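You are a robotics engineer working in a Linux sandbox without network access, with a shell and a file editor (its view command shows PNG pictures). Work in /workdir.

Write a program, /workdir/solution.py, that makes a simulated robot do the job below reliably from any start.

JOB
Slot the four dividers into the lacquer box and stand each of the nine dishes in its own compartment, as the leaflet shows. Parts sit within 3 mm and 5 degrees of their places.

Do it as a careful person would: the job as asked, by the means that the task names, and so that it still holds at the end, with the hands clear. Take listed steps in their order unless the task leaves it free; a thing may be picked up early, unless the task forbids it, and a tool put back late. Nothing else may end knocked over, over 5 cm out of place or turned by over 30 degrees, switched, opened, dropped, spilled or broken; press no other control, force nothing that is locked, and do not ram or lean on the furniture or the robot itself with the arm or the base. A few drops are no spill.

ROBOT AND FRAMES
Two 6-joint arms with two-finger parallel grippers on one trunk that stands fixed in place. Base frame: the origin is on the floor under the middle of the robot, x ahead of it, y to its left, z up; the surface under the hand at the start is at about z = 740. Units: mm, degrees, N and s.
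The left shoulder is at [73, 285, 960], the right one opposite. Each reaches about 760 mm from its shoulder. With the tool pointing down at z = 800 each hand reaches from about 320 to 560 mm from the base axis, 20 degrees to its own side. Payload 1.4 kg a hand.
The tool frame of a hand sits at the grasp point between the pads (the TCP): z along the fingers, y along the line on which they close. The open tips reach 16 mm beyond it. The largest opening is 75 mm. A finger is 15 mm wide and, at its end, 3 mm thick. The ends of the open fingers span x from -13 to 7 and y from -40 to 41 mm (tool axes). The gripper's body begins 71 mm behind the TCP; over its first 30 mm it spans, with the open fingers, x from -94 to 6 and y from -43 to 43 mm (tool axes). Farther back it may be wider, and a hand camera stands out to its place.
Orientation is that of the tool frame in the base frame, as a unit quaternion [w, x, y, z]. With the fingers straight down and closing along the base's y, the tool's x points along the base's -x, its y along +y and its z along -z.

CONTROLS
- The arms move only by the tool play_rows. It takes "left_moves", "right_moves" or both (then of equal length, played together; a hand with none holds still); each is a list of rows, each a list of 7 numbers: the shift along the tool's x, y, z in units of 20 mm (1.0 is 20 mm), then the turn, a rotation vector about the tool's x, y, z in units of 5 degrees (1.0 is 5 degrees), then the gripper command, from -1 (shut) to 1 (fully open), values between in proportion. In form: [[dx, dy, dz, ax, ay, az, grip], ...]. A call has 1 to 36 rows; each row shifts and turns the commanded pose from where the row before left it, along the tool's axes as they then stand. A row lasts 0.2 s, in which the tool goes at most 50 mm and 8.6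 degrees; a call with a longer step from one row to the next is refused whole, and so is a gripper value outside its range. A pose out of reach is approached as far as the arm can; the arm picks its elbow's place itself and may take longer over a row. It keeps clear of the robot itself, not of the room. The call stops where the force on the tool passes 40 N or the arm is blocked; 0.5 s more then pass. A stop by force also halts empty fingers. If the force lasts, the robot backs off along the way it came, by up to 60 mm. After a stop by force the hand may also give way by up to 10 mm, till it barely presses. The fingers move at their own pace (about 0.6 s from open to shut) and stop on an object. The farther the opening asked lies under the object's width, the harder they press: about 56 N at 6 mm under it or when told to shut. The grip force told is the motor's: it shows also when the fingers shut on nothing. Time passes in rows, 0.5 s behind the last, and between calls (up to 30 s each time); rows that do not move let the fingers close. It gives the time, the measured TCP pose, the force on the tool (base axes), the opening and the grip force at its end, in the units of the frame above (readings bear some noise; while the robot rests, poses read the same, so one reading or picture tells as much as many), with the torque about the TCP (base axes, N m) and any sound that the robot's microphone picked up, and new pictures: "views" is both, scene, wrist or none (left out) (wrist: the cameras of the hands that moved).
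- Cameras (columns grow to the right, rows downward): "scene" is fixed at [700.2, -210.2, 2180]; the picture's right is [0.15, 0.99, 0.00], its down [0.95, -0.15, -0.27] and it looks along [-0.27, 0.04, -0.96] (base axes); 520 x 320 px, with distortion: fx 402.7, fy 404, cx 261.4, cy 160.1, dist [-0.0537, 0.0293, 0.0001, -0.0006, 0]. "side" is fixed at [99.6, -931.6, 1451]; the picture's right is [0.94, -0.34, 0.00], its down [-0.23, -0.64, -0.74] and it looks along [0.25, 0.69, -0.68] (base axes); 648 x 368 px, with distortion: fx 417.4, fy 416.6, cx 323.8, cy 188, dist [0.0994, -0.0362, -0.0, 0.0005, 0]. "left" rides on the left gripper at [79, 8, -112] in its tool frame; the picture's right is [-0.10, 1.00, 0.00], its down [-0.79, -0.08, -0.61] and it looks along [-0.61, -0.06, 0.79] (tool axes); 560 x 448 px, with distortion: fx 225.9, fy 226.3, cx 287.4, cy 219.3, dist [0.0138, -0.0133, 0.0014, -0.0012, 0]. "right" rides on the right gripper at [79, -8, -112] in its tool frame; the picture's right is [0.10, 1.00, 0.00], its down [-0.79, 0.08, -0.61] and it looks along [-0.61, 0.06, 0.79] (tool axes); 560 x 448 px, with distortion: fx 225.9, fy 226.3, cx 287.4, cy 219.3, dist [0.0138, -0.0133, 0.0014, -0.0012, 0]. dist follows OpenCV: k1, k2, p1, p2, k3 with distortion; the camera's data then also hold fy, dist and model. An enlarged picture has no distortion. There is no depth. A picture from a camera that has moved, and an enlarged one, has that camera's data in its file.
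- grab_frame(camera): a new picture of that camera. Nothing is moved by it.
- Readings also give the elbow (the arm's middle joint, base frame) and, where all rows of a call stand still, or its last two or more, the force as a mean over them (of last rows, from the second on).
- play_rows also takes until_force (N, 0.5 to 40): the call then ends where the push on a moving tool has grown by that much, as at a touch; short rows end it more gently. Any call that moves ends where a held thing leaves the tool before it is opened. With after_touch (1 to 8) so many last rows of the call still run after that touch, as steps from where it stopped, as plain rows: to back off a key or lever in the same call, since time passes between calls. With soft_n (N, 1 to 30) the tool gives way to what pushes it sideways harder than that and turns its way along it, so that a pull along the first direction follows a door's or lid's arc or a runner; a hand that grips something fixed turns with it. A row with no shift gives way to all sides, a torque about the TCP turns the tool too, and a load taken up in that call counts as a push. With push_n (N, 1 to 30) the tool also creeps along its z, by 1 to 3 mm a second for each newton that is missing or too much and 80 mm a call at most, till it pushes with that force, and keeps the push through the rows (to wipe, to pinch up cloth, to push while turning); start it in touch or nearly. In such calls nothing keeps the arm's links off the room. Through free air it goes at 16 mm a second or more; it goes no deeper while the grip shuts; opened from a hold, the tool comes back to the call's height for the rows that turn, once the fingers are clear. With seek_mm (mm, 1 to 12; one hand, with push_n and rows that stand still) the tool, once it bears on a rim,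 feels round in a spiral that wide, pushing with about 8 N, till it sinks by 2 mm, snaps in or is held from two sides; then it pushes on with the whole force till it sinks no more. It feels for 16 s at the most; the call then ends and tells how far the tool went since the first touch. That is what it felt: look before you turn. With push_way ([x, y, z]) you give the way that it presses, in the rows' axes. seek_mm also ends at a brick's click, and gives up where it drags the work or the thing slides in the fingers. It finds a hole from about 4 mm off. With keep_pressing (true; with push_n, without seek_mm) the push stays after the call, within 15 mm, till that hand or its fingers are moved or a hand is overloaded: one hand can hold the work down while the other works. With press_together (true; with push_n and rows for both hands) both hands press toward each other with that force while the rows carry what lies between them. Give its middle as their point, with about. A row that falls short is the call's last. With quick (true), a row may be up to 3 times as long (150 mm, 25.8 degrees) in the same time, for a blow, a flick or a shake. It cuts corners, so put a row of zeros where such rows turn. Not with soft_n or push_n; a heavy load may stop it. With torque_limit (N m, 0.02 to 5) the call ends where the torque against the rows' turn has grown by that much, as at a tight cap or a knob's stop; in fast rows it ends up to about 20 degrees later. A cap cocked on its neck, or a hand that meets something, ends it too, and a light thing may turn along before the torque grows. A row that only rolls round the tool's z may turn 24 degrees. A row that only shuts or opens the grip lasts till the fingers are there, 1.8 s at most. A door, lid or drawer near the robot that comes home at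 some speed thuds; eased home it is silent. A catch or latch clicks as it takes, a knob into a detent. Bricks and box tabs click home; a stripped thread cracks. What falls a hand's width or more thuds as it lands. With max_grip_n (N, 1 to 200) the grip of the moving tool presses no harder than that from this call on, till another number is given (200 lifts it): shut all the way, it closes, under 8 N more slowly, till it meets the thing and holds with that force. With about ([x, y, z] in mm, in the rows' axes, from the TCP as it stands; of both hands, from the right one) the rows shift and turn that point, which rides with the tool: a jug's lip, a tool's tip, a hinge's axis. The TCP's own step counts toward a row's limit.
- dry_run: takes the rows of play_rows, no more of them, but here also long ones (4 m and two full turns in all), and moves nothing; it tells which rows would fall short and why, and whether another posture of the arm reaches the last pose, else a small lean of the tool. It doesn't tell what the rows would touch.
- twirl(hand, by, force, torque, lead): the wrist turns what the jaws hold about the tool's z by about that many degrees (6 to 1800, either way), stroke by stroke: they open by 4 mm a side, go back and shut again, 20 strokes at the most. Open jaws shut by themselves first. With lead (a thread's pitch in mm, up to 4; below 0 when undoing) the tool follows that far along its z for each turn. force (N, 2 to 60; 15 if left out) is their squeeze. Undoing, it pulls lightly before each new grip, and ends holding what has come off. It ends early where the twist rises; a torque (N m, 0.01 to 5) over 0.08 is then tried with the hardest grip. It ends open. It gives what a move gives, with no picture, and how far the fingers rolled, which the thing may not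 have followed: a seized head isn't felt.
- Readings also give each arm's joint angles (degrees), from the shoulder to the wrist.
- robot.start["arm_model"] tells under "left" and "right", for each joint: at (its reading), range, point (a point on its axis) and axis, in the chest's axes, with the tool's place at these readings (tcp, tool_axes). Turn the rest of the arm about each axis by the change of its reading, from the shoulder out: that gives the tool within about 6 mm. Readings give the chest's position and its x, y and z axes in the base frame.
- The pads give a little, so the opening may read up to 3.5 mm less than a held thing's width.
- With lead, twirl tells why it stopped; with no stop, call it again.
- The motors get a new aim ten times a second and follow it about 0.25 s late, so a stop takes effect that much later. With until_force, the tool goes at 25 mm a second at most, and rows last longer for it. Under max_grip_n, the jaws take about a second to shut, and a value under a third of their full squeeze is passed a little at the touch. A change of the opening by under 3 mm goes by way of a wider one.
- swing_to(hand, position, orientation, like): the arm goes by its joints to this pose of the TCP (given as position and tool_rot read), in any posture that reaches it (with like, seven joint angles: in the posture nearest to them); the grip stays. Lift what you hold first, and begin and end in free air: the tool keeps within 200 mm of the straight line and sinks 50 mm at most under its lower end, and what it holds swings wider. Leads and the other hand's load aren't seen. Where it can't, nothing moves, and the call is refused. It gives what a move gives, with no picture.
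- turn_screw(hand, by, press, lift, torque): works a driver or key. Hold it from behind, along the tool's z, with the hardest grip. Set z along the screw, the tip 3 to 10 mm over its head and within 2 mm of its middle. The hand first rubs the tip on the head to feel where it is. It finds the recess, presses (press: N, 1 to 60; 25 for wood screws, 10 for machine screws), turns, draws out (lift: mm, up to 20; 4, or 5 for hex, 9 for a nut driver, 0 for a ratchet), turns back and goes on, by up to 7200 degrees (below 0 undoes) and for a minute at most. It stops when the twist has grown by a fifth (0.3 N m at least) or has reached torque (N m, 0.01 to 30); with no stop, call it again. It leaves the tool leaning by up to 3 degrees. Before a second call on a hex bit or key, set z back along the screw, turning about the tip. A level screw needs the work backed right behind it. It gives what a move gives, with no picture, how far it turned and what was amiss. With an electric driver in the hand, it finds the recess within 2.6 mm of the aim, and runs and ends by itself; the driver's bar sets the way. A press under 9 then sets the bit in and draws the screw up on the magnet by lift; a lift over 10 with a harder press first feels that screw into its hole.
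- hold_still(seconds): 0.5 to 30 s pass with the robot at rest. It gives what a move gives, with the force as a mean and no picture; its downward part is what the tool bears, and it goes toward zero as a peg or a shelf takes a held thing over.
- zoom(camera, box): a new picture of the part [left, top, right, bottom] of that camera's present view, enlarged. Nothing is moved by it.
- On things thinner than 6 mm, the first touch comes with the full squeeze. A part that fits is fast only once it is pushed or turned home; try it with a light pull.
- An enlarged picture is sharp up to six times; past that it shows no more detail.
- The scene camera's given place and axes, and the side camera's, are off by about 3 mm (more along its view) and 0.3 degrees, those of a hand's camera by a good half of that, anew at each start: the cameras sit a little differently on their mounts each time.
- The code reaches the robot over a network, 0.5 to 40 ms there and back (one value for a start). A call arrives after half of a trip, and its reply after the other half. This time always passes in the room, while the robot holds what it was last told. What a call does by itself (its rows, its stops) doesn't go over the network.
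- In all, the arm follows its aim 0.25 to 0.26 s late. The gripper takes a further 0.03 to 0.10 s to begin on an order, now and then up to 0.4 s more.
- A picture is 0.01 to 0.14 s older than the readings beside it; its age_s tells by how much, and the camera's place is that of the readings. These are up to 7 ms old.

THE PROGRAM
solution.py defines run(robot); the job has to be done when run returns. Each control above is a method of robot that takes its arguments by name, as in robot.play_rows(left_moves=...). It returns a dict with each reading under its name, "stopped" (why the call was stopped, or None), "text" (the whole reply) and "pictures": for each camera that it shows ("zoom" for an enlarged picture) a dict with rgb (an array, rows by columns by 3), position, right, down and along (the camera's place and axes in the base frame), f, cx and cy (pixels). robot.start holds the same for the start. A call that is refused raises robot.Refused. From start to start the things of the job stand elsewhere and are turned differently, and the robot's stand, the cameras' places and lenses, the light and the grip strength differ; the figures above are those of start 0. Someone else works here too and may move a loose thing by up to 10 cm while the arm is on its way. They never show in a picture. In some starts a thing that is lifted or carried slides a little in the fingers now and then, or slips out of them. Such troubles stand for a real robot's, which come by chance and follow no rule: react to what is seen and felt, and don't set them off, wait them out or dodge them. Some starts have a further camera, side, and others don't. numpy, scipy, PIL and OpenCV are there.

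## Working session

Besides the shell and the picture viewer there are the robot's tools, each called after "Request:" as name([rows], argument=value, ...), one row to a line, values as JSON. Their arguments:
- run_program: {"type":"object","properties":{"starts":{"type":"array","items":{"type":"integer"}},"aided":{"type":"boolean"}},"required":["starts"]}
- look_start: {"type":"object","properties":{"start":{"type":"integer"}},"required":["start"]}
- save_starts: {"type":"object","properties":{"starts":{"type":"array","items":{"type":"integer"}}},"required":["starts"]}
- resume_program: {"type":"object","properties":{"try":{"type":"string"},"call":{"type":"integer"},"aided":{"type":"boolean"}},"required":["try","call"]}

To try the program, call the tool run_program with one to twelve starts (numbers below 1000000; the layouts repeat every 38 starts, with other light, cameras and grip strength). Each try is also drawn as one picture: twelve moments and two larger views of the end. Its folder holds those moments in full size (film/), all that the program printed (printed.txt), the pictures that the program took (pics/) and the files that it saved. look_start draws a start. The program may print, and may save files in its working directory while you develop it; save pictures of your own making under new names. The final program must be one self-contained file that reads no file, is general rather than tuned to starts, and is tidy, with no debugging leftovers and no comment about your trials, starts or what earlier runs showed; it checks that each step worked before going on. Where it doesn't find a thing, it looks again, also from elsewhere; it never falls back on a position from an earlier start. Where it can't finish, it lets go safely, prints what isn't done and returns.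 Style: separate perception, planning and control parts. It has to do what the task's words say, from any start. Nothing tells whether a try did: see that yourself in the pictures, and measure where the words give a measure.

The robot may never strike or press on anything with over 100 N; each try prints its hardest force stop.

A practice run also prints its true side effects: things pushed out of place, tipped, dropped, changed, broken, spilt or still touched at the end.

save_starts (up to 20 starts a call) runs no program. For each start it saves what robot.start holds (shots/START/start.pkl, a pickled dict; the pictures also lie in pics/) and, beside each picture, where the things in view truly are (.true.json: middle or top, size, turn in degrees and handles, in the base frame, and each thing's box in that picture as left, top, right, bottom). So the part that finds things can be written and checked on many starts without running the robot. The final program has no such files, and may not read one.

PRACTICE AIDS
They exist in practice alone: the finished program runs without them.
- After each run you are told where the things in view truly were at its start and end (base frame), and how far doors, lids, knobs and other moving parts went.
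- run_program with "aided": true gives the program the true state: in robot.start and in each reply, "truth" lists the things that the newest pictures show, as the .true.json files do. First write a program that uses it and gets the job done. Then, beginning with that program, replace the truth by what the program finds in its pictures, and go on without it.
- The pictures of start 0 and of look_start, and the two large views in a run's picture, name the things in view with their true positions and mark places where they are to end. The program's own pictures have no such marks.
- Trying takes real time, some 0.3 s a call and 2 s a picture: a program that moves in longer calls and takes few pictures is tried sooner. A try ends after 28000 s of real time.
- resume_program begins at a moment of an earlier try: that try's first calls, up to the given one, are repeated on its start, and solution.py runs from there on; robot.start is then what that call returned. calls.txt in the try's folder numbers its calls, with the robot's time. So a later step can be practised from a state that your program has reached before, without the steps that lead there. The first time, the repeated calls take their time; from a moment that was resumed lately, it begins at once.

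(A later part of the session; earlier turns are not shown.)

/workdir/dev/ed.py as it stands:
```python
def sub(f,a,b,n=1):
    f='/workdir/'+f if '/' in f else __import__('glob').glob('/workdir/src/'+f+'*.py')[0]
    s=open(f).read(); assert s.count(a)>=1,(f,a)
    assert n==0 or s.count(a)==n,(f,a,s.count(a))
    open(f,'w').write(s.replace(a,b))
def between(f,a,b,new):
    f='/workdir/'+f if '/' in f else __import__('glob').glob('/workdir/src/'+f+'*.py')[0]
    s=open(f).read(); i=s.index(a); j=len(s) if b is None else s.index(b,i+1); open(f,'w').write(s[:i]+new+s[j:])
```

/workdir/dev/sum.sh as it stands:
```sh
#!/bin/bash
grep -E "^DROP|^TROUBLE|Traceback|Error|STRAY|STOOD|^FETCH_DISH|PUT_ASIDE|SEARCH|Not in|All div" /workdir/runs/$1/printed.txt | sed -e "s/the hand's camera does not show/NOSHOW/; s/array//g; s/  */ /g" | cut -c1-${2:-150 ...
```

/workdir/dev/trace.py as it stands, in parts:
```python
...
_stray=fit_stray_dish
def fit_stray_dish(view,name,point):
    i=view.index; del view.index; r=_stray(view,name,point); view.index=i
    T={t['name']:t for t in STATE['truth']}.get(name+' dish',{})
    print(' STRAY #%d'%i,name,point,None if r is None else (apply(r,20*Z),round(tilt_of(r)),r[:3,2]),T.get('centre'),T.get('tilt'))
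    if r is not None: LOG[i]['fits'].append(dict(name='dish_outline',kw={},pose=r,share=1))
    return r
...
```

```bash
cd /workdir; cat src/p6_job.py
```

```text
# ======================================================================================================
# Control: the job
# ======================================================================================================

BAR_GRIP, DISH_GRIP = 45.0, 30.0
LOW_CORNER = pose(-X * BAR_HALF)
ENTRY_GAPS = (2.0, 3.6, 1.0)    # how far from the wall a divider's end is let down, try by try
WALL_PULL = -4.0                # a divider's end is drawn this far past the wall, so that it stays against it
WELL_PLACED = 2.0               # a dish that is farther than this from its place is set again
MOST_IDLE_STEPS = 30            # so many steps in a row may pass with no further part in its place


def first_found(what, sightings):
    for found in sightings:
        if found is not None:
            return found
    raise Trouble(f"the {what} is nowhere to be seen")


class Job:
    def __init__(self, robot):
        self.robot, self.layout = robot, Layout()
        self.arms = {side: Arm(robot, side) for side in ("right", "left")}
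        self.models = {side: arm.model for side, arm in self.arms.items()}
        self.arm = self.arms["right"]       # the one at work; the other is parked
        self.load, self.calibrated = None, False
        self.bar_rest = None                # where a divider can be stood on the tray again
        self.unchecked = None               # the slot that a divider was brought to, until it has been looked at
        self.unsure = set()                 # dishes that may have fallen over
        self.fetched = []                   # the dishes that a hand has gone for, once for each time
        self.allowances = {}                # how far off to aim a dish that has missed its place before
        self.perch = None                   # the posture in free air from which the hand has gone down to work

    # ---- Getting about

    def travel(self, joints):
        arm, load = self.arm, self.load
        balls = hand_balls(arm.side, max(arm.width, arm.opening))
        path = route(arm.model, arm.joints, joints, np.concatenate([balls, load.balls()]) if load else balls,
                     self.layout.solids(arm.model), load and load.pose) if np.isfinite(joints).all() else None
        if path is None:
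            raise Trouble(f"the {arm.side} arm has no clear way")
        self.perch = None
        arm.sweep(path)
        self.perch = joints

    def travel_to(self, tool):
        self.travel(self.arm.model.joints(tool))

    def park(self):
        joints = PARKED[self.arm.side].copy()
        if self.load:
            joints[3] = min(joints[3] - np.degrees(np.arcsin(self.load.grasp.tool[0, 2])), JOINT_MAX[3] - 2)
        if np.abs(self.arm.joints - joints).max() > 5:
            self.travel(joints)

    def use(self, side):
        if self.arm.side != side:
            self.park()
            self.arm, self.perch = self.arms[side], None
            self.arm.take_stock()
        return self.arm

    def fold_arms(self):
        for side, arm in self.arms.items():
            arm.take_stock()
            folded = np.concatenate([arm.joints[:1], PARKED[side][1:]])
            arm.follow(np.concatenate([glide(arm.model, arm.joints, folded), glide(arm.model, folded, PARKED[side])]))
        self.arm.take_stock()

    def back_off(self):
        """After a setback, bring the hand into free air and see whether it still holds its part."""
        arm, perch, self.perch = self.arm, self.perch, None
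        arm.model.setbacks.append(arm.joints)
        if perch is not None:
            arm.follow(glide(arm.model, arm.joints, perch, pace=0.4))
        try:
            arm.take_stock()
        except self.robot.Refused:
            self.park()
            arm.take_stock()
        if self.load:
            self.load.stopover, self.load.setbacks = None, self.load.setbacks + 1
            if not self.holds(self.load.name):
                self.carry(None)

    def carry(self, load):
        self.load, self.arm.weight = load, DISH_WEIGHT if load and load.name in CELLS else 0.0

    def holds(self, name):
        least, most = (35, 54) if name in CELLS else (1.2, 7.5)
        return least < self.arm.width < most

    def take(self, load, force):
        opening = self.arm.opening
        self.arm.grip(0, max_grip_n=force)
        if not self.holds(load.name):
            self.arm.grip(opening)
            raise Trouble(f"the fingers missed the {title(load.name)}")
        self.carry(load)

    def release(self):
        self.arm.grip(DISH_OPENING - 2 if self.load.name in CELLS else BAR_RELEASE)
        self.carry(None)

    def put_aside(self):
        """Stand the held part outside the box. It is pressed down a little, which sets it level in the fingers."""
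        arm, load, layout = self.arm, self.load, self.layout
        places = layout.rests(load.name, arm.tool, cells=False) if load.name in CELLS else [self.bar_rest]
        place, way = self.choose_rest(places)
        goal = place @ inv(load.pose)
        self.travel_to(pose(way) @ goal)
        arm.settle(raised(goal, 6), load.pose, (3, 1.5, 3, 1, 1, 1))
        arm.step(raised(goal, -4), load.pose, pace=0.25)
        self.release()
        self.unchecked = None
        arm.step(pose(way) @ goal)

    def choose_rest(self, places):
        rest = plan_rest(self.arm.model, self.layout, self.load, places)
        if rest is None:
            raise Trouble(f"there is no place within reach for the {title(self.load.name)}")
        return rest

    # ---- Looking

    def table_view(self):
        whole = View(self.robot.grab_frame(camera="scene")["pictures"]["scene"])
        size = whole.size * 0.35
        corners = [(whole.size - size) * (column, row) for row in (0, 0.5, 1) for column in (0, 0.5, 1)]
        return stitched(whole, [enlarged(self.robot, "scene", corner, size) for corner in corners], 3)

    def views(self):
        """Views of the table: the fixed camera's, then those of the hands from one place after another."""
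        self.park()
        yield self.table_view()
        for side in [self.arm.side] if self.load else self.arms:
            for tool in lookouts(self.models[side], self.layout):
                yield self.look_from(side, tool)

    def look_from(self, side, tool):
        arm = self.use(side)
        if not self.load:
            arm.opening = FULL_OPENING
        self.travel_to(tool)
        return arm.look()

    def survey(self):
        """Look over the table afresh. Only what is in the box is carried over, and only if it is still there."""
        before, views = self.layout, self.views()
        view = next(views)
        before.leaflet = find_leaflet(view)
        box = first_found("box", (find_box(other, before.filled) for other in itertools.chain([view], views)))
        racked, dishes = find_racked_bars(view), find_dishes(view, box)
        racked += [(kind, box @ inv(before.box) @ bar) for kind, bar in before.racked if before.in_box(bar[:3, 3])]
        if self.load:
            dishes.pop(self.load.name, None)
        self.unsure |= {name for name, dish in before.dishes.items()
                        if name not in dishes or distance(dish, dishes[name]) > 12 or tilt_of(dish) > FALLEN}
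        placed = {name for name in before.placed & set(dishes) if distance(dishes[name], box @ CELLS[name]) < 3}
        self.unsure -= placed
        standing = [dish for name, dish in dishes.items() if name not in self.unsure]
        spots = find_free_spots(view, [box, *standing, *(bar for _, bar in racked), *before.spots]) + standing
        self.layout = Layout(box, before.leaflet, racked, before.filled, dishes, placed, spots)

    def sight_box(self, view, guess, doubt, share=0.6):
        """The box as the hand's camera places it."""
        solids = [apply(guess @ inv(self.layout.box) @ frame, DISH_HULL) for frame in self.layout.dishes.values()]
        hidden = view.hidden | view.covered(solids + ([self.load.corners(self.arm.tool)] if self.load else []))
        outline, doubt = partial(box_outline, filled=self.layout.filled), np.repeat([doubt, doubt / 3], 3)
        fits = []
        for scatter in np.random.default_rng(0).normal(size=(6, 6)) * np.linspace(0, 1, 6)[:, None] ** 0.3:
            pivot = self.arm.tool @ nudge(scatter * doubt)
            fits.append(fit_shape(view, outline, pivot @ inv(self.arm.tool) @ guess, doubt, pivot, hidden))
            fit = max(fits, key=lambda fit: fit.share)
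            if fit.holds(0.85) or fit.holds(share) and sum(other.share > fit.share - 0.02 for other in fits) > 1:
                break
        if not fit.holds(share, 40):
            raise Trouble("the hand's camera does not show the box where it was")
        return fit.pose

    def calibrate(self):
        """Learn the arms' errors from views of the box. They count only if the box has stayed in its place."""
        box = self.layout.box
        for side in self.arms:
            arm, misses = self.use(side), 0
            arm.model.forget()
            for tool in calibration_views(arm.model, self.layout):
                self.travel_to(tool)
                try:
                    seen = self.sight_box(arm.look(), box, 4 if arm.model.sightings else 9, 0.68)
                    arm.model.learn(arm.joints, box @ inv(seen) @ arm.tool)
                except Trouble:
                    misses += 1
                    if misses > 2:
                        raise
        self.survey()
        if np.any(np.abs(twist(box, self.layout.box)) > (2, 2, 2, 1, 1, 0.6)):
            raise Trouble("the box has moved")
        self.calibrated = True

    # ---- Dividers

    def sight_bar(self, kind, guess, doubt):
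        """A standing divider as the hand's camera places it. One in the box has no room to be far off."""
        view, ground = self.arm.look(), "box" if self.layout.in_box(guess[:3, 3]) else "tray"
        fit = fit_shape(view, partial(bar_outline, kind=kind, ground=ground), guess,
                        np.minimum(doubt, 2) if ground == "box" else doubt, pose(self.arm.tool[:3, 3], guess[:3, :3]))
        if not (fit.holds(0.5) and (ground == "box" or bar_ends_there(view, fit.pose, kind, ground))):
            raise Trouble(f"the hand's camera does not show the {title(kind)} where it was")
        return fit.pose

    def sight_held_bar(self, view):
        """Note how the divider over the box sits in the fingers, where it may have slid or sagged."""
        arm, load = self.arm, self.load
        bar, pads = arm.tool @ between_pads(load.pose, BAR_TOP), apply(arm.tool, 10 * Z)
        close = arm.look_closer(view, [pads, *apply(bar, [(-BAR_HALF - 10, 0, height) for height in (-5, BAR_TOP)])])
        pivot, outline = pose(pads, bar[:3, :3]), partial(bar_outline, kind=load.name, ground="box")
        fits = [fit_shape(close, outline, pivot @ nudge((0, 0, 0, 0, sag, 0)) @ inv(pivot) @ bar,
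                          (slide, 0.7, slide / 3, 0.2, 2.5, 0.2), pivot) for slide, sag in ((0.7, 0), (3, 0), (3, 7), (3, -6))]
        fits = [fit for fit in fits if fit.holds(0.6) and bar_ends_there(close, fit.pose, load.name, "box")]
        if not fits:
            raise Trouble(f"the hand's camera does not show the {title(load.name)} in the fingers")
        load.pose = inv(arm.tool) @ next(fit.pose for fit in fits if all(fit.share > other.share - 0.04 for other in fits))
        if tilt_of(load.grasp.tool @ load.pose) > 3:
            load.grasp = replace(load.grasp, tool=inv(load.pose))

    def search_bar(self, kind):
        bars = (bar for view in self.views() for other, bar in find_racked_bars(view) if other == kind)
        self.layout.racked.append((kind, first_found(title(kind), bars)))

    def fetch_bar(self, kind, slot):
        layout = self.layout
        choice = [index for index, (other, _) in enumerate(layout.racked) if other == kind]
        choice = [index for index in choice if layout.in_box(layout.racked[index][1][:3, 3])] or choice
        moves = {index: plan_bar(self.models, layout, index, slot) for index in choice}
        index = min(filter(moves.get, moves), key=lambda index: moves[index].cost, default=None)
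        if index is None:
            raise Trouble(f"no {title(kind)} is within reach")
        move = moves[index]
        arm, bar, hold = self.use(move.side), layout.racked[index][1] @ move.pick.spin, move.grasp.tool
        focus, slack = pose(rotation=hold[:3, :3].T), (2.5, 1.5, 2, 1, 0.7, 0.6)

        def sight(doubt=(2, 2, 0.05, 0.01, 0.01, 0.4)):
            nonlocal bar
            bar = self.sight_bar(kind, bar, doubt)
            return bar @ hold

        for tool in side_views(arm.model, layout, bar)[:1]:
            arm.opening = FULL_OPENING
            self.travel_to(tool)
            sight((7, 7, 3, 0.1, 0.3, 1))
        arm.opening = BAR_OPENING
        self.travel_to(pose(move.pick.way) @ bar @ hold)
        goal = sight((3, 3, 0.05, 0.01, 0.01, 0.6))
        arm.settle(pose(0.4 * move.pick.way) @ goal, focus, (3, 3, 3, 1, 1, 1))
        arm.settle(goal, focus, slack)
        goal = arm.align(sight, focus, slack)
        self.take(Load(kind, between_pads(inv(arm.tool) @ bar, BAR_TOP), move.grasp), BAR_GRIP)
        del layout.racked[index]
        if self.bar_rest is None or not layout.in_box(bar[:3, 3]) and distance(bar, self.bar_rest) > 15:
            self.bar_rest = layout.beside(bar)
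        arm.step(raised(arm.tool, 14), self.load.pose, (1, 1, 2, 1, 0.5, 0.5), pace=0.25)
        arm.step(pose(move.pick.way) @ goal)

    def insert_bar(self, slot, way, gap):
        """Dip the end under the camera into its slot, draw it to the wall, then let the far end feel its way in."""
        arm, load, box = self.arm, self.load, self.layout.box

        def at(depth, gap, aside=0.0, slope=BAR_SLOPE, swing=0.0):
            return box @ slot @ entry_pose(depth, gap, aside, slope, swing) @ inv(load.pose)

        def sight(depth, gap):
            nonlocal box
            box = self.sight_box(arm.look(), box, 1.5)
            return at(depth, gap)

        self.travel_to(pose(way) @ box @ slot @ showing_pose(load.grasp))
        view = arm.look()
        self.sight_held_bar(view)
        box, corner = self.sight_box(view, box, 4), load.pose @ LOW_CORNER
        arm.settle(at(-7, gap), corner, (1.5, 1.5, 2, 0.6, 0.5, 0.5))
        arm.align(partial(sight, -4, gap), corner, (0.9, 0.9, 2.2, 1.3, 0.8, 0.35))
        arm.step(at(5, gap - 0.5), corner, (0.5, 0.5, 1.5, 2, 1.2, 0.3), pace=0.15)
        slack = (0.5, 0.5, 1, 1.5, 1, 0.15)
        arm.feel_along([at(5 + 0.4 * row, max(WALL_PULL, -1.5 * row), aside)
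                        for row, aside in enumerate((0, 0, 0, 1.5, 2.5, 0, -1.5, -2.5, 0, 0))], corner, slack)
        short, aside, high = arm.miss(sight(8, 0), corner)[:3]
        entered = abs(short) < 3 and abs(aside) < 2 and high < 4
        if entered:
            arm.feel_along([at(10 + row, WALL_PULL, swing=swing)
                            for row, swing in enumerate((0, 0, 0, 0, 0, 0.4, 0.8, 0, -0.4, -0.8, 0))], corner, slack)
            arm.feel_along([at(21, -1, slope=slope) for slope in np.linspace(BAR_SLOPE, -0.3, 7)], corner, slack)
            sight(0, 0)
            ends = apply(inv(box @ slot) @ arm.tool @ load.pose, [-X * BAR_HALF, X * BAR_HALF])
            entered = ends[:, 2].max() < 14
        if not entered:
            arm.step(at(-8, 1.5), corner, slack, pace=0.25)
        return entered

    def inspect_bar(self, kind):
        """Look from the side whether a divider has gone right down. If not, note where it stands."""
        layout, slot, outline = self.layout, self.unchecked, partial(bar_outline, kind=kind, ground="box")
        for tool in side_views(self.arm.model, layout, layout.box @ slot)[:3]:
            view = self.look_from(self.arm.side, tool)
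            box = self.sight_box(view, layout.box, 4)
            home = fit_shape(view, outline, box @ slot, (0.5, 0.3, 0.4, 0.5, 0.1, 0.1))
            high = best_fit(view, outline, [box @ slot @ stand for stand in HIGH_STANDS], (3, 2, 3, 2, 1.5, 1))
            if home.holds(max(0.45, high.share - 0.3)):
                layout.filled.append((kind, slot))
                break
            if high.holds(0.55):
                layout.racked.append((kind, layout.box @ inv(box) @ high.pose))
                break
        else:
            raise Trouble(f"the {title(kind)} is not to be seen in its slot")
        self.unchecked = None

    def deliver_bar(self, kind, slot):
        layout = self.layout
        rest = plan_rest(self.arm.model, layout, self.load, [layout.box @ slot])
        if rest:
            place, way = rest
            self.unchecked = inv(layout.box) @ place
            if any(self.insert_bar(self.unchecked, way, gap) for gap in ENTRY_GAPS[self.load.setbacks:]):
                self.release()
                self.arm.step(pose(way) @ self.arm.tool)
                return
        self.arm.model.setbacks.append(self.arm.joints)
        self.put_aside()
        raise Trouble(f"the {title(kind)} does not go into its slot")

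    # ---- Dishes

    def sight_dish(self, view, name, guess, doubt):
        """A dish in line with the fingers, as the hand's camera places it. The doubt's y runs from pad to pad."""
        layout, tool = self.layout, self.arm.tool
        centre, fallen = apply(guess, DISH_MIDDLE), tilt_of(guess) > FALLEN
        in_the_way = [apply(self.arm.model.base, PLATE_HULL)]
        in_the_way += [apply(frame, DISH_HULL) for other, frame in layout.dishes.items()
                       if other != name and distance(frame, view.pose) < distance(guess, view.pose)]
        if fallen and layout.in_box(centre):
            toward = level_pose((*centre[:2], TABLE_Z), bearing(view.pose[:3, 3] - centre))
            in_the_way.append(apply(toward, cuboid((32, -50, 0), (36, 50, BOX_TOP))))
        sunk = layout.in_box(centre) and guess[2, 3] < TABLE_Z + BOX_TOP - 5 and not fallen
        fit = fit_shape(view, partial(dish_outline, sunk=sunk), guess, doubt,
                        level_pose(centre, bearing(tool[:3, 1]) - 90), view.covered(in_the_way, 1))
        if not fit.holds(0.5):
            raise Trouble(f"the hand's camera does not show the {title(name)} where it was")
        return fit.pose

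    def examine(self, name, view):
        """Look closely at each place where this view may show the dish, and give its pose if it is there."""
        layout, standing = self.layout, find_dishes(view, self.layout.box)
        others = [apply(dish, DISH_MIDDLE) for other, dish in layout.dishes.items() if other not in self.unsure | {name}]
        printed = view.covered([] if layout.leaflet is None else [apply(layout.leaflet, LEAFLET_HULL)], 0)
        points = []
        for point in ([apply(standing[name], DISH_MIDDLE)] if name in standing else []) + find_glaze(view, name):
            if view.shows(view.project(point), printed) and all(np.linalg.norm(point - other) > 35 for other in others + points):
                points.append(point)
        for point in points[:4]:
            floor = TABLE_Z + BOX_FLOOR if layout.in_box(point) else TRAY_Z - 2
            for side, tool in close_views(self.models, layout, point)[:2]:
                dish = fit_stray_dish(self.look_from(side, tool), name, point, floor)
                if dish is not None and all(np.linalg.norm(apply(dish, DISH_MIDDLE) - other) > 25 for other in others):
                    return dish
        return None

    def search_dish(self, name):
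        self.unsure.discard(name)
        self.layout.dishes[name] = first_found(title(name), (self.examine(name, view) for view in self.views()))

    def dish_step(self):
        """A dish that may have fallen is looked for first. Then one that is astray in the box is fetched, then the rest."""
        layout = self.layout
        if self.unsure:
            return partial(self.search_dish, min(self.unsure))
        waiting = [name for name in CELLS if name in layout.dishes and name not in layout.placed]
        for name in sorted(waiting, key=lambda name: (self.fetched.count(name) // 8, not layout.in_box(layout.dishes[name][:3, 3]))):
            move = plan_dish(self.models, layout, name)
            if move is None or move.cost > 13:
                move = plan_dish(self.models, layout, name, layout.rests(name, layout.dishes[name])[:45])
            if move is None and tilt_of(layout.dishes[name]) > 45:
                move = plan_turning(self.models, layout, name)
            if move:
                return partial(self.fetch_dish, name, move)
        self.unsure = set(CELLS) - layout.placed
        raise Trouble("no dish is to be seen within reach")

    def fetch_dish(self, name, move):
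        arm, layout = self.use(move.side), self.layout
        dish, hold, way = layout.dishes[name], move.pick.spin @ move.grasp.tool, pose(move.pick.way)
        focus, slack = pose(8 * Z, move.grasp.tool[:3, :3].T), (2.5, 2, 2.5, 1.2, 2, 3)
        fallen = tilt_of(dish) > FALLEN

        def sight(doubt=2, askew=0.6):
            nonlocal dish
            dish = self.sight_dish(arm.look(), name, dish, (doubt, doubt, 0.4 * doubt, askew, askew, askew))
            return arm.model.within_reach(upright(dish) @ hold)

        self.fetched.append(name)
        arm.opening = DISH_OPENING
        self.travel_to(way @ upright(dish) @ hold)
        self.unsure.add(name)
        goal = sight(2.5, 2) if fallen else sight(6)
        if np.isinf(strain(arm.model, upright(dish) @ hold)):
            layout.dishes[name] = dish
            self.unsure.discard(name)
            return
        arm.settle(pose(0.6 * move.pick.way) @ goal, focus, (5, 2, 7, 2, 3, 3))
        arm.settle(goal, focus, slack)
        if not fallen:
            goal = arm.align(sight, focus, slack)
        self.take(Load(name, between_pads(inv(arm.tool) @ dish, DISH_RIM), move.grasp, move.stopover), DISH_GRIP)
        del layout.dishes[name]
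        arm.step(way @ goal)
        if not self.holds(name):
            raise Trouble(f"the {title(name)} has not come up with the fingers")

    def deliver_dish(self, name):
        """Put the dish where it was meant to go, or else on the nearest free place that the hand can reach."""
        layout, load = self.layout, self.load
        wanted = layout.box @ CELLS[name] if load.stopover is None else load.stopover
        self.stand_dish(*self.choose_rest(filter(partial(layout.has_room, name), (wanted, *layout.rests(name, wanted)))))
        self.unsure.discard(name)
        off = inv(layout.box @ CELLS[name]) @ layout.dishes[name]
        if np.hypot(*off[:2, 3]) < WELL_PLACED:
            layout.placed.add(name)

    def stand_dish(self, place, way):
        """Lower the dish, steering by the box if it goes in there, let go, and note where it has come to stand."""
        arm, load, box = self.arm, self.load, self.layout.box
        target, in_box = inv(box) @ place, self.layout.in_box(place[:3, 3])
        allowance = self.allowances.get(load.name, np.zeros(3))

        def at(height):
            rotation = (box @ target @ load.grasp.tool)[:3, :3]
            askew = np.degrees(np.cross(rotation @ load.pose[:3, 2], box[:3, 2]))
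            rotation = turn(askew * min(1, 4 / (np.linalg.norm(askew) + 1e-9))) @ rotation
            tilt = np.radians(min(tilt_of(rotation @ load.pose[:3, :3]), 90))
            base = apply(load.pose, Z * DISH_TOP / 2 * (1 - np.cos(tilt)))
            dip = ((base - apply(load.pose, np.concatenate([DISH_BASE, DISH_WALL]))) @ rotation[2]).max()
            return pose(apply(box @ target, allowance + Z * (height + dip)) - rotation @ base, rotation)

        def sight(height, doubt=1.5, slip=(0.2, 0.01, 1, 0.01, 0.3, 0.01)):
            nonlocal box
            view = arm.look()
            load.pose = inv(arm.tool) @ self.sight_dish(view, load.name, arm.tool @ held, slip)
            box = self.sight_box(view, box, doubt) if in_box else box
            return at(height)

        self.travel_to(pose(way) @ place @ load.grasp.tool)
        held = load.pose
        try:
            goal = sight(0, 4, (0.5, 0.2, 3, 0.2, 3, 0.01))
        except Trouble:
            goal = sight(0, 4, (4, 0.2, 5, 0.2, 8, 0.01))
        arm.settle(pose(0.7 * way) @ goal, load.pose, (3, 3, 3, 1.5, 1.5, 3))
        held = load.pose
        arm.settle(at(7), load.pose, (2, 2, 3, 1.5, 1.5, 4))
        if in_box:
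            arm.align(partial(sight, 2), load.pose, (1.2, 1.2, 2, 2, 2, 6), looks=4)
        else:
            arm.step(at(-4), load.pose, (1, 1, 1, 2.5, 2.5, 5), pace=0.25)
        dish = upright(arm.tool @ load.pose)
        self.release()
        self.layout.dishes[load.name] = place
        arm.step(pose(way) @ arm.tool)
        view = arm.look()
        if in_box:
            box = self.sight_box(view, box, 2)
            dish = self.sight_dish(view, load.name, box @ target, (2.5, 2.5, 0.1, 0.3, 0.3, 0.01))
            self.allowances[load.name] = np.clip(allowance - 0.3 * (inv(box @ target) @ dish)[:3, 3], -1.5, 1.5)
        else:
            dish = self.sight_dish(view, load.name, dish, (3, 3, 3, 2, 2, 0.01))
        self.layout.dishes[load.name] = self.layout.box @ inv(box) @ dish

    # ---- The order of the work

    def next_step(self):
        """What the leaflet asks for next, or None when all is in."""
        layout = self.layout
        if not self.calibrated:
            return self.calibrate
        if len(layout.filled) < len(SLOTS):
            kind, slot = SLOTS[len(layout.filled)]
            if self.load:
                return partial(self.deliver_bar, kind, slot)
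            loose = [other for other, _ in layout.racked].count(kind)
            if self.unchecked is not None and loose < self.undone().count(title(kind)):
                return partial(self.inspect_bar, kind)
            return partial(self.fetch_bar, kind, slot) if loose else partial(self.search_bar, kind)
        if self.load:
            return partial(self.deliver_dish, self.load.name) if self.load.setbacks % 4 < 3 else self.put_aside
        return self.dish_step() if self.undone() else None

    def undone(self):
        return ([title(kind) for kind, _ in SLOTS[len(self.layout.filled):]]
                + [title(name) for name in CELLS if name not in self.layout.placed])

    def work(self):
        """Go through the steps until a fresh look over the table finds nothing left, or nothing gets on any more."""
        fewest, idle, upset, looked = np.inf, 0, False, False
        while idle < MOST_IDLE_STEPS and (self.undone() or not looked):
            idle += 1
            if len(self.undone()) < fewest:
                idle, fewest = 0, len(self.undone())
                for model in self.models.values():
                    model.setbacks.clear()
            try:
                if upset:
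                    self.back_off()
                step = None if upset or self.layout.box is None else self.next_step()
                (step or self.survey)()
                upset, looked = False, step is None
            except (Trouble, self.robot.Refused) as trouble:
                print(f"Setback: {trouble}")
                upset = True

    def finish(self):
        """Put down whatever is still in the hand and draw the arm back."""
        if self.undone():
            self.back_off()
        if self.load:
            self.put_aside()
        self.park()

    def persist(self, step, tries=3):
        for _ in range(tries):
            try:
                step()
                return True
            except (Trouble, self.robot.Refused) as trouble:
                print(f"Setback: {trouble}")
        return False


def run(robot):
    job = Job(robot)
    if job.persist(job.fold_arms):
        job.work()
        job.persist(job.finish)
    print("Not in place: " + ", ".join(job.undone()) if job.undone() else "All dividers and dishes are in their places.")
```

```bash
cd /workdir/dev; python3 - <<'E'
from ed import *
sub('dev/trace.py',"def fit_stray_dish(view,name,point):\n    i=view.index; del view.index; r=_stray(view,name,point)","def fit_stray_dish(view,name,point,floor):\n    i=view.index; del view.index; r=_stray(view,name,point,floor)")
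E
cat drop2.py; ./sum.sh 026_start50 200; ./sum.sh 026_start45 200; ls ../runs/026_start50
```

```text
_stand=Job.stand_dish; DROPPED=set()
def stand_dish(self,place,way):
    L,arm,name=self.layout,self.arm,self.load.name
    rng=STATE.setdefault('rng',np.random.default_rng(int(self.robot.start['pictures']['scene']['rgb'].sum())))
    if name in DROPPED or not self.load.grasp.firm or (DROPPED.add(name) or rng.random()<.55 or STATE.get('drops',0)>2): return _stand(self,place,way)
    for k in range(400):
        p=L.box@pose((*rng.uniform(-125,125,2),7))
        if min([distance(p,d) for d in L.dishes.values()])>60-k/10 and min(np.abs((inv(L.box)@p-c)[:2,3]).max() for c in CELLS.values())>17:
            (put,)=dish_stations(arm.model,L,name,raised(p,50),[self.load.grasp])[1]
            if put: break
    else: return _stand(self,place,way)
    self.travel_to(upright(raised(p,50))@put.spin@self.load.grasp.tool)
    self.release(); self.perch=None; arm.step(raised(arm.tool,25))
    STATE['drops']=STATE.get('drops',0)+1; print('DROP',name,(inv(L.box)@p)[:2,3])
    raise Trouble('dropped')
Job.stand_dish=stand_dish
MOST_IDLE_STEPS=22
FETCH_DISH black bean c168
 STOOD black bean [1.89 1.03 0.08] 0.3 true [1.61 1.42]
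FETCH_DISH black bean c188
 STOOD black bean [ 0.29 -1.96 0.09] 0.1 true [ 0.66 -1.6 ]
FETCH_DISH egg roll c209
 STOOD egg roll [0.08 1.52 0.11] 0.2 true [-0.01 1.38]
FETCH_DISH kelp roll c230
TROUBLE c238 the right arm was stopped: stopped in row 15 (right hand): the held thing left the tool; the command [367. -27. 828.] 13.4
SEARCH_DISH kelp roll c251
Traceback (most recent call last):
TypeError: fit_stray_dish() takes 3 positional arguments but 4 were given
SEARCH_DISH kelp roll c182
Traceback (most recent call last):
TypeError: fit_stray_dish() takes 3 positional arguments but 4 were given
calls.txt
film
film.png
log.pkl
pics
printed.txt
saves.pkl
solution.py
```

```bash
cd /workdir; cat src/p3_survey.py
```

```text
# ======================================================================================================
# Perception: the table as the fixed camera shows it
# ======================================================================================================

TABLE_COLOUR = np.array([165.0, 133.0, 92.0])

# How each dish looks from above: red, green, blue and their spread in rings from its middle out to its rim.
DISH_RINGS = (0, 7, 13, 18, 22, 25.5)
DISH_LOOKS = {
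    "black bean": ((42, 39, 37, 27), (43, 40, 38, 25), (41, 38, 35, 24), (53, 49, 45, 39), (173, 166, 157, 62)),
    "egg roll": ((217, 186, 66, 19), (214, 185, 65, 21), (206, 171, 72, 39), (97, 71, 38, 68), (69, 66, 81, 38)),
    "kelp roll": ((91, 81, 53, 81), (73, 71, 48, 66), (56, 53, 37, 33), (57, 47, 25, 35), (161, 136, 75, 51)),
    "fish cake": ((207, 156, 164, 66), (200, 135, 153, 57), (154, 100, 110, 76), (76, 57, 52, 62), (81, 68, 56, 38)),
    "prawn": ((96, 84, 49, 37), (188, 109, 75, 63), (161, 101, 69, 67), (68, 76, 49, 36), (86, 120, 104, 34)),
    "chestnut": ((176, 134, 24, 49), (205, 166, 42, 56), (170, 130, 32, 54), (113, 79, 29, 36), (114, 79, 82, 32)),
    "lotus root": ((219, 211, 197, 49), (183, 172, 154, 75), (208, 199, 182, 63), (137, 132, 113, 98), (90, 96, 61, 32)),
    "salmon roe": ((176, 63, 29, 26), (171, 62, 27, 23), (165, 60, 28, 24), (120, 51, 32, 39), (140, 120, 109, 44)),
    "carrot": ((142, 129, 46, 46), (180, 108, 41, 55), (153, 85, 36, 74), (101, 54, 32, 49), (164, 119, 115, 49)),
}
DISH_GLAZES = {"black bean": (210, 207, 196), "egg roll": (70, 89, 136), "kelp roll": (198, 170, 69),
               "fish cake": (62, 52, 49), "prawn": (76, 145, 134), "chestnut": (125, 79, 119),
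               "lotus root": (91, 120, 62), "salmon roe": (167, 162, 148), "carrot": (220, 171, 174)}
DISH_LIES = [pose(Z * height, turn(tilt * axis))
             for tilt, count in ((0, 3), (30, 6), (60, 10), (90, 18), (120, 10), (150, 6), (180, 1))
             for axis in circle(count) for height in ((-6, 10, 24) if tilt < 45 else (0,))]


def white_balance(view):
    """The gains that give the table top its usual colour."""
    chart = Chart(view, TABLE_Z, 10.0, (330, -550), (900, 650))
    wood = ((chart.red > 70) & (np.abs(chart.green - 0.8 * chart.red) < 0.12 * chart.red)
            & (np.abs(chart.blue - 0.55 * chart.red) < 0.17 * chart.red))
    return TABLE_COLOUR / np.median(chart.rgb[wood], 0) if wood.sum() > 300 else np.ones(3)


def stitched(whole, tiles, scale):
    """One sharp view from enlarged parts of a picture, each brought to the exposure of the whole."""
    def lens(view):
        return np.array([[view.focal[0], 0, view.centre[0]], [0, view.focal[1], view.centre[1]], [0, 0, 1]]
                        ) @ view.pose[:3, :3].T

    size = tuple(int(length) for length in whole.size * scale)
    total, weights = np.zeros(size[::-1] + (3,), np.float32), np.full(size[::-1] + (1,), 1e-6, np.float32)
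    for tile in tiles:
        pixels = np.stack(np.meshgrid(*map(np.arange, tile.size)), -1)
        rays = np.dstack([pixels, np.ones(pixels.shape[:2])]) @ inv(lens(tile)).T
        wanted = whole.colours(whole.project(whole.pose[:3, 3] + 1000 * rays))
        gain = (cv2.blur(wanted, (81, 81)) + 2) / (cv2.blur(tile.rgb, (81, 81)) + 2)
        weight = np.minimum(pixels, tile.size - 1 - pixels).min(-1, keepdims=True).astype(np.float32)
        warp = np.diag([scale, scale, 1.0]) @ lens(whole) @ inv(lens(tile))
        total += cv2.warpPerspective(tile.rgb * gain * weight, warp, size)
        weights += cv2.warpPerspective(weight, warp, size)[..., None]
    right, down, along, position = whole.pose[:3].T
    (focal_x, focal_y), (centre_x, centre_y) = whole.focal * scale, whole.centre * scale
    return View(dict(rgb=total / weights * white_balance(whole), position=position, right=right, down=down, along=along,
                     f=focal_x, fy=focal_y, cx=centre_x, cy=centre_y))


class Chart:
    """A view redrawn on a level plane. Rows run along x and columns along y."""

    def __init__(self, view, height, step, low=WORK_AREA[0], high=WORK_AREA[1]):
        self.step = step
        self.places = np.dstack(np.meshgrid(np.arange(low[0], high[0], step), np.arange(low[1], high[1], step),
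                                            [height], indexing="ij"))
        pixels = view.project(self.places)
        self.rgb = view.colours(pixels) * view.shows(pixels)[..., None]
        self.red, self.green, self.blue = np.moveaxis(self.rgb, -1, 0)

    def offsets(self, reach, yaw=0.0):
        """The coordinates of a kernel's cells, in axes turned by yaw."""
        span = np.arange(-int(reach / self.step), int(reach / self.step) + 1) * self.step
        return np.moveaxis(np.dstack(np.meshgrid(span, span, indexing="ij")) @ turn(Z * yaw)[:2, :2], -1, 0)

    @staticmethod
    def mean_under(image, cells):
        return cv2.filter2D(image.astype(np.float32), -1, (cells / cells.sum()).astype(np.float32),
                            borderType=cv2.BORDER_CONSTANT)

    def rectangles(self, mask, half, border, yaws):
        """For each cell, how well a rectangle there is filled by the mask with a free border, and its best yaw."""
        scores = []
        for yaw in yaws:
            along, across = self.offsets(np.hypot(*half) + 1.5 * border, yaw)
            beyond = np.maximum(np.abs(along) - half[0], np.abs(across) - half[1])
            scores.append(self.mean_under(mask, beyond <= 0) - self.mean_under(mask, (beyond > 0) & (beyond <= border)))
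        return np.max(scores, 0), np.asarray(yaws)[np.argmax(scores, 0)]

    def peaks(self, score, least, spacing):
        """The cells that are the best of their neighbourhood, the best first."""
        window = np.ones((2 * int(spacing / self.step) + 1,) * 2, np.uint8)
        cells = np.argwhere((score >= least) & (score == cv2.dilate(score, window)))
        return sorted(map(tuple, cells), key=lambda cell: -score[cell])


def find_box(view, filled):
    """The box's pose, or None. filled lists the dividers that are in it."""
    chart = Chart(view, TABLE_Z + BOX_TOP, 4.0)
    lacquer = np.clip(4 * (chart.red - chart.green - 2 * np.abs(chart.green - chart.blue)) / (chart.red + 20) - 1, 0, 1)
    score, yaw = chart.rectangles(lacquer, (BOX_INNER, BOX_INNER), 16, range(-45, 45, 3))
    guesses = [level_pose(chart.places[cell] - Z * BOX_TOP, yaw[cell]) for cell in chart.peaks(score, 0.04, 30)[:4]]
    fit = best_fit(view, lambda eye: box_outline(eye, filled), guesses, (5, 5, 0.01, 0.01, 0.01, 2))
    return fit.pose if fit.holds(0.6) else None


def find_leaflet(view):
    """The pose of the middle of the leaflet's lower edge, or None."""
    chart = Chart(view, TABLE_Z, 4.0, low=(330, -550), high=(1000, 600))
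    paper = ((chart.blue > 0.74 * chart.red) & (chart.blue < 1.1 * chart.red) & (chart.blue > 115)).astype(np.uint8)
    patches, _ = cv2.findContours(paper, cv2.RETR_EXTERNAL, cv2.CHAIN_APPROX_SIMPLE)
    if not patches:
        return None
    sheet = cv2.fillConvexPoly(0 * paper, cv2.convexHull(max(patches, key=cv2.contourArea)), 1)
    guesses = []
    for yaw in range(-20, 21, 5):
        back, along = chart.offsets(LEAFLET_HALF + 50, yaw)
        inside = (back > 0) & (back < 25) & (np.abs(along) < LEAFLET_HALF)
        around = (np.abs(back) < 25) & (np.abs(along) < LEAFLET_HALF + 35) & ~inside
        score = chart.mean_under(sheet, inside) - chart.mean_under(sheet, around)
        guesses += [level_pose(chart.places[cell], yaw) for cell in chart.peaks(score, 0.4, 40)[:1]]
    fit = best_fit(view, leaflet_outline, guesses, (6, 10, 0.01, 0.01, 0.01, 2))
    return fit.pose if fit.holds(0.4) else None


def find_racked_bars(view):
    """The dividers that stand on the blue tray, as (kind, pose)."""
    chart = Chart(view, TRAY_Z + BAR_TOP / 2, 2.5)
    tray = ((chart.blue > 1.15 * chart.red) & (chart.blue > 62)).astype(np.uint8)
    gaps = cv2.morphologyEx(tray, cv2.MORPH_BLACKHAT, np.ones((13, 13), np.uint8))
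    score, yaw = chart.rectangles(gaps, (BAR_HALF, 6), 12, range(-40, 41, 2))
    bars = []
    for cell in chart.peaks(score, 0.15, 25)[:8]:
        guess = level_pose(chart.places[cell] - Z * BAR_TOP / 2, yaw[cell])
        fits = {kind: fit_shape(view, partial(bar_outline, kind=kind, ground="tray"), guess, (4, 3, 0.01, 0.01, 0.01, 1))
                for kind in ("plain", "black")}
        kind = "plain" if looks_plain(view, fits["plain"].pose) else "black"
        if fits[kind].holds(0.55) and all(distance(fits[kind].pose, other) > 20 for _, other in bars):
            bars.append((kind, fits[kind].pose))
    return bars


def looks_plain(view, bar):
    top = apply(bar, np.linspace((-100, 0, BAR_TOP), (100, 0, BAR_TOP), 40))
    red, green, blue = np.median(view.colours(view.project(top)[None])[0], 0)
    return green > 1.1 * blue + 8


def ring_looks(chart):
    """For each cell, the mean colour and its spread in each ring round it."""
    radius = np.hypot(*chart.offsets(DISH_RINGS[-1]))
    layers = np.dstack([chart.rgb, (chart.rgb ** 2).sum(-1)])
    rings = np.stack([chart.mean_under(layers, (radius >= inner) & (radius < outer))
                      for inner, outer in zip(DISH_RINGS, DISH_RINGS[1:])], 2)
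    rings[..., 3] = np.sqrt(np.maximum(rings[..., 3] - (rings[..., :3] ** 2).sum(-1), 0))
    return rings


def dish_likeness(chart):
    """For each dish and cell, how alike the rings round the cell are to that dish, whatever the light."""
    def pattern(rings):
        level = rings[..., :3].mean((-1, -2), keepdims=True) * np.float32([1, 1, 1, 0])
        flat = (rings - level).reshape(rings.shape[:-2] + (-1,))
        return flat / np.hypot(np.linalg.norm(flat, axis=-1, keepdims=True), 20)

    seen, flaw = pattern(ring_looks(chart)), 0.6 * np.maximum(0.55 - roundness(chart), 0)
    return {name: seen @ pattern(np.float32(look)) - flaw for name, look in DISH_LOOKS.items()}


def roundness(chart):
    """For each cell, how well the edges at a lip's distance run round it, from -1 to 1."""
    along_x, along_y = np.gradient(chart.rgb, axis=(0, 1))
    strength = (along_x ** 2 + along_y ** 2).sum(-1) + 20
    doubled = [(along_x ** 2 - along_y ** 2).sum(-1) / strength, 2 * (along_x * along_y).sum(-1) / strength]
    x, y = chart.offsets(DISH_RADIUS + 2)
    lip, bearing = np.abs(np.hypot(x, y) - (DISH_RADIUS + DISH_MOUTH) / 2) < 2.5, np.arctan2(y, x)
    return sum(cv2.filter2D(part, -1, lip * wave(2 * bearing) / lip.sum()) for part, wave in zip(doubled, (np.cos, np.sin)))


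def find_dishes(view, box):
    """The pose of each dish that can be seen standing."""
    chart = Chart(view, TRAY_Z - 2 + DISH_RIM, 1.6)
    sightings = [(score[cell], name, chart.places[cell])
                 for name, score in dish_likeness(chart).items() for cell in chart.peaks(score, 0.8, 20)[:4]]
    dishes = {}
    for _, name, rim in sorted(sightings, key=lambda sighting: -sighting[0]):
        sunk = np.abs(apply(inv(box), rim)[:2]).max() < BOX_OUTER
        if sunk:
            rim = view.on_plane(view.project(rim), TABLE_Z + BOX_FLOOR + DISH_RIM)[0]
        place = rim - Z * DISH_RIM
        if name not in dishes and all(np.linalg.norm(place - other[:3, 3]) > 45 for other in dishes.values()):
            fit = fit_shape(view, partial(dish_outline, sunk=sunk), pose(place), (1.5, 1.5, 0.01, 0.01, 0.01, 0.01))
            if fit.holds(0.5):
                dishes[name] = fit.pose
    return dishes


def glaze_likeness(rgb, name):
    """How alike these colours are to the glaze of a dish, from 0 to 1."""
    red, green, blue = np.moveaxis(np.log((rgb + 12) / np.add(DISH_GLAZES[name], 12)), -1, 0)
    return np.exp(-8 * (red - green) ** 2 - 5.5 * (green - blue) ** 2 - (red + green + blue) ** 2 / 9)


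def find_glaze(view, name):
    """Places where the glaze of a dish shows in a patch of its size, the likeliest first."""
    chart = Chart(view, TABLE_Z + BOX_FLOOR + DISH_RADIUS, 3.0)
    glaze, radius = glaze_likeness(chart.rgb, name), np.hypot(*chart.offsets(45))
    score = chart.mean_under(glaze, radius < DISH_RADIUS) - 1.5 * chart.mean_under(glaze, np.abs(radius - 39) < 6)
    return [chart.places[cell] for cell in chart.peaks(score, 0.12, 30)]


def fit_stray_dish(view, name, point, floor):
    """The pose of a dish near this point, whichever way it lies, or None. Its outline and its glaze both have to fit."""
    glaze, centre = glaze_likeness(view.smooth, name), Z * DISH_TOP / 2

    def overlap(dish):
        solids = [apply(dish, DISH_WALL), apply(dish, DISH_BASE)]
        body, near = (view.covered(solids, margin) > view.hidden for margin in (0, 10))
        food = (view.covered([apply(dish, DISH_FOOD)], 0) > 0) & (apply(inv(dish), view.pose[:3, 3])[2] > DISH_RIM)
        return glaze[body > food].sum() / ((body > food).sum() + glaze[near > body].sum() + 0.2 * glaze[food].sum() + 1)

    def refit(guess, doubt, rise=2.0):
        return fit_shape(view, dish_outline, guess, doubt * np.array([1, 1, rise, 2, 2, 2]), pose(apply(guess, centre)))

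    guesses, chance = [pose(point) @ lie @ pose(-centre) for lie in DISH_LIES], np.random.default_rng(0)
    for doubt, keep in ((6, 12), (3, 6), (1.5, 1)):
        fits = [refit(pose(chance.normal(size=3) * doubt * (0.5, 0.5, 1)) @ guess, doubt) for guess in guesses]
        fits = sorted(fits, key=lambda fit: -fit.share - overlap(fit.pose))[:keep]
        guesses = [fit.pose for fit in fits] * 2
    (fit,) = fits
    if abs(tilt_of(fit.pose) - 90) < 7:
        (resting,) = view.on_plane(view.project(apply(fit.pose, centre)), floor + DISH_RADIUS)
        lying = refit(pose(resting, fit.pose[:3, :3]) @ pose(-centre), 1.5, 0.02)
        fit = lying if lying.share > fit.share - 0.25 else fit
    return fit.pose if fits[0].holds(0.7, 60) and overlap(fit.pose) > 0.2 and apply(fit.pose, centre)[2] > floor + 10 else None


def find_free_spots(view, things):
    """Places among the things where a dish can stand: the wood of the table or of a tray runs on all round them."""
    chart = Chart(view, TRAY_Z - 2, 4.0)
    red, green, blue = np.moveaxis(np.log(cv2.GaussianBlur(chart.rgb, (0, 0), 1) + 10), -1, 0)
    disc = (np.hypot(*chart.offsets(DISH_RADIUS + 22)) < DISH_RADIUS + 20).astype(np.uint8)
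    change = sum(cv2.morphologyEx(layer, cv2.MORPH_GRADIENT, disc) for layer in (green / 3, red - green, green - blue))
    among = cv2.convexHull(np.float32([frame[:2, 3] for frame in things]))
    spots = []
    for place in chart.places[(change < 0.42) & (red > blue + 0.2)]:
        if (cv2.pointPolygonTest(among, tuple(place[:2]), False) > 0
                and all(np.linalg.norm(place - other) > 26 for other in spots)):
            spots.append(place)
    return [pose(place) for place in spots]
```

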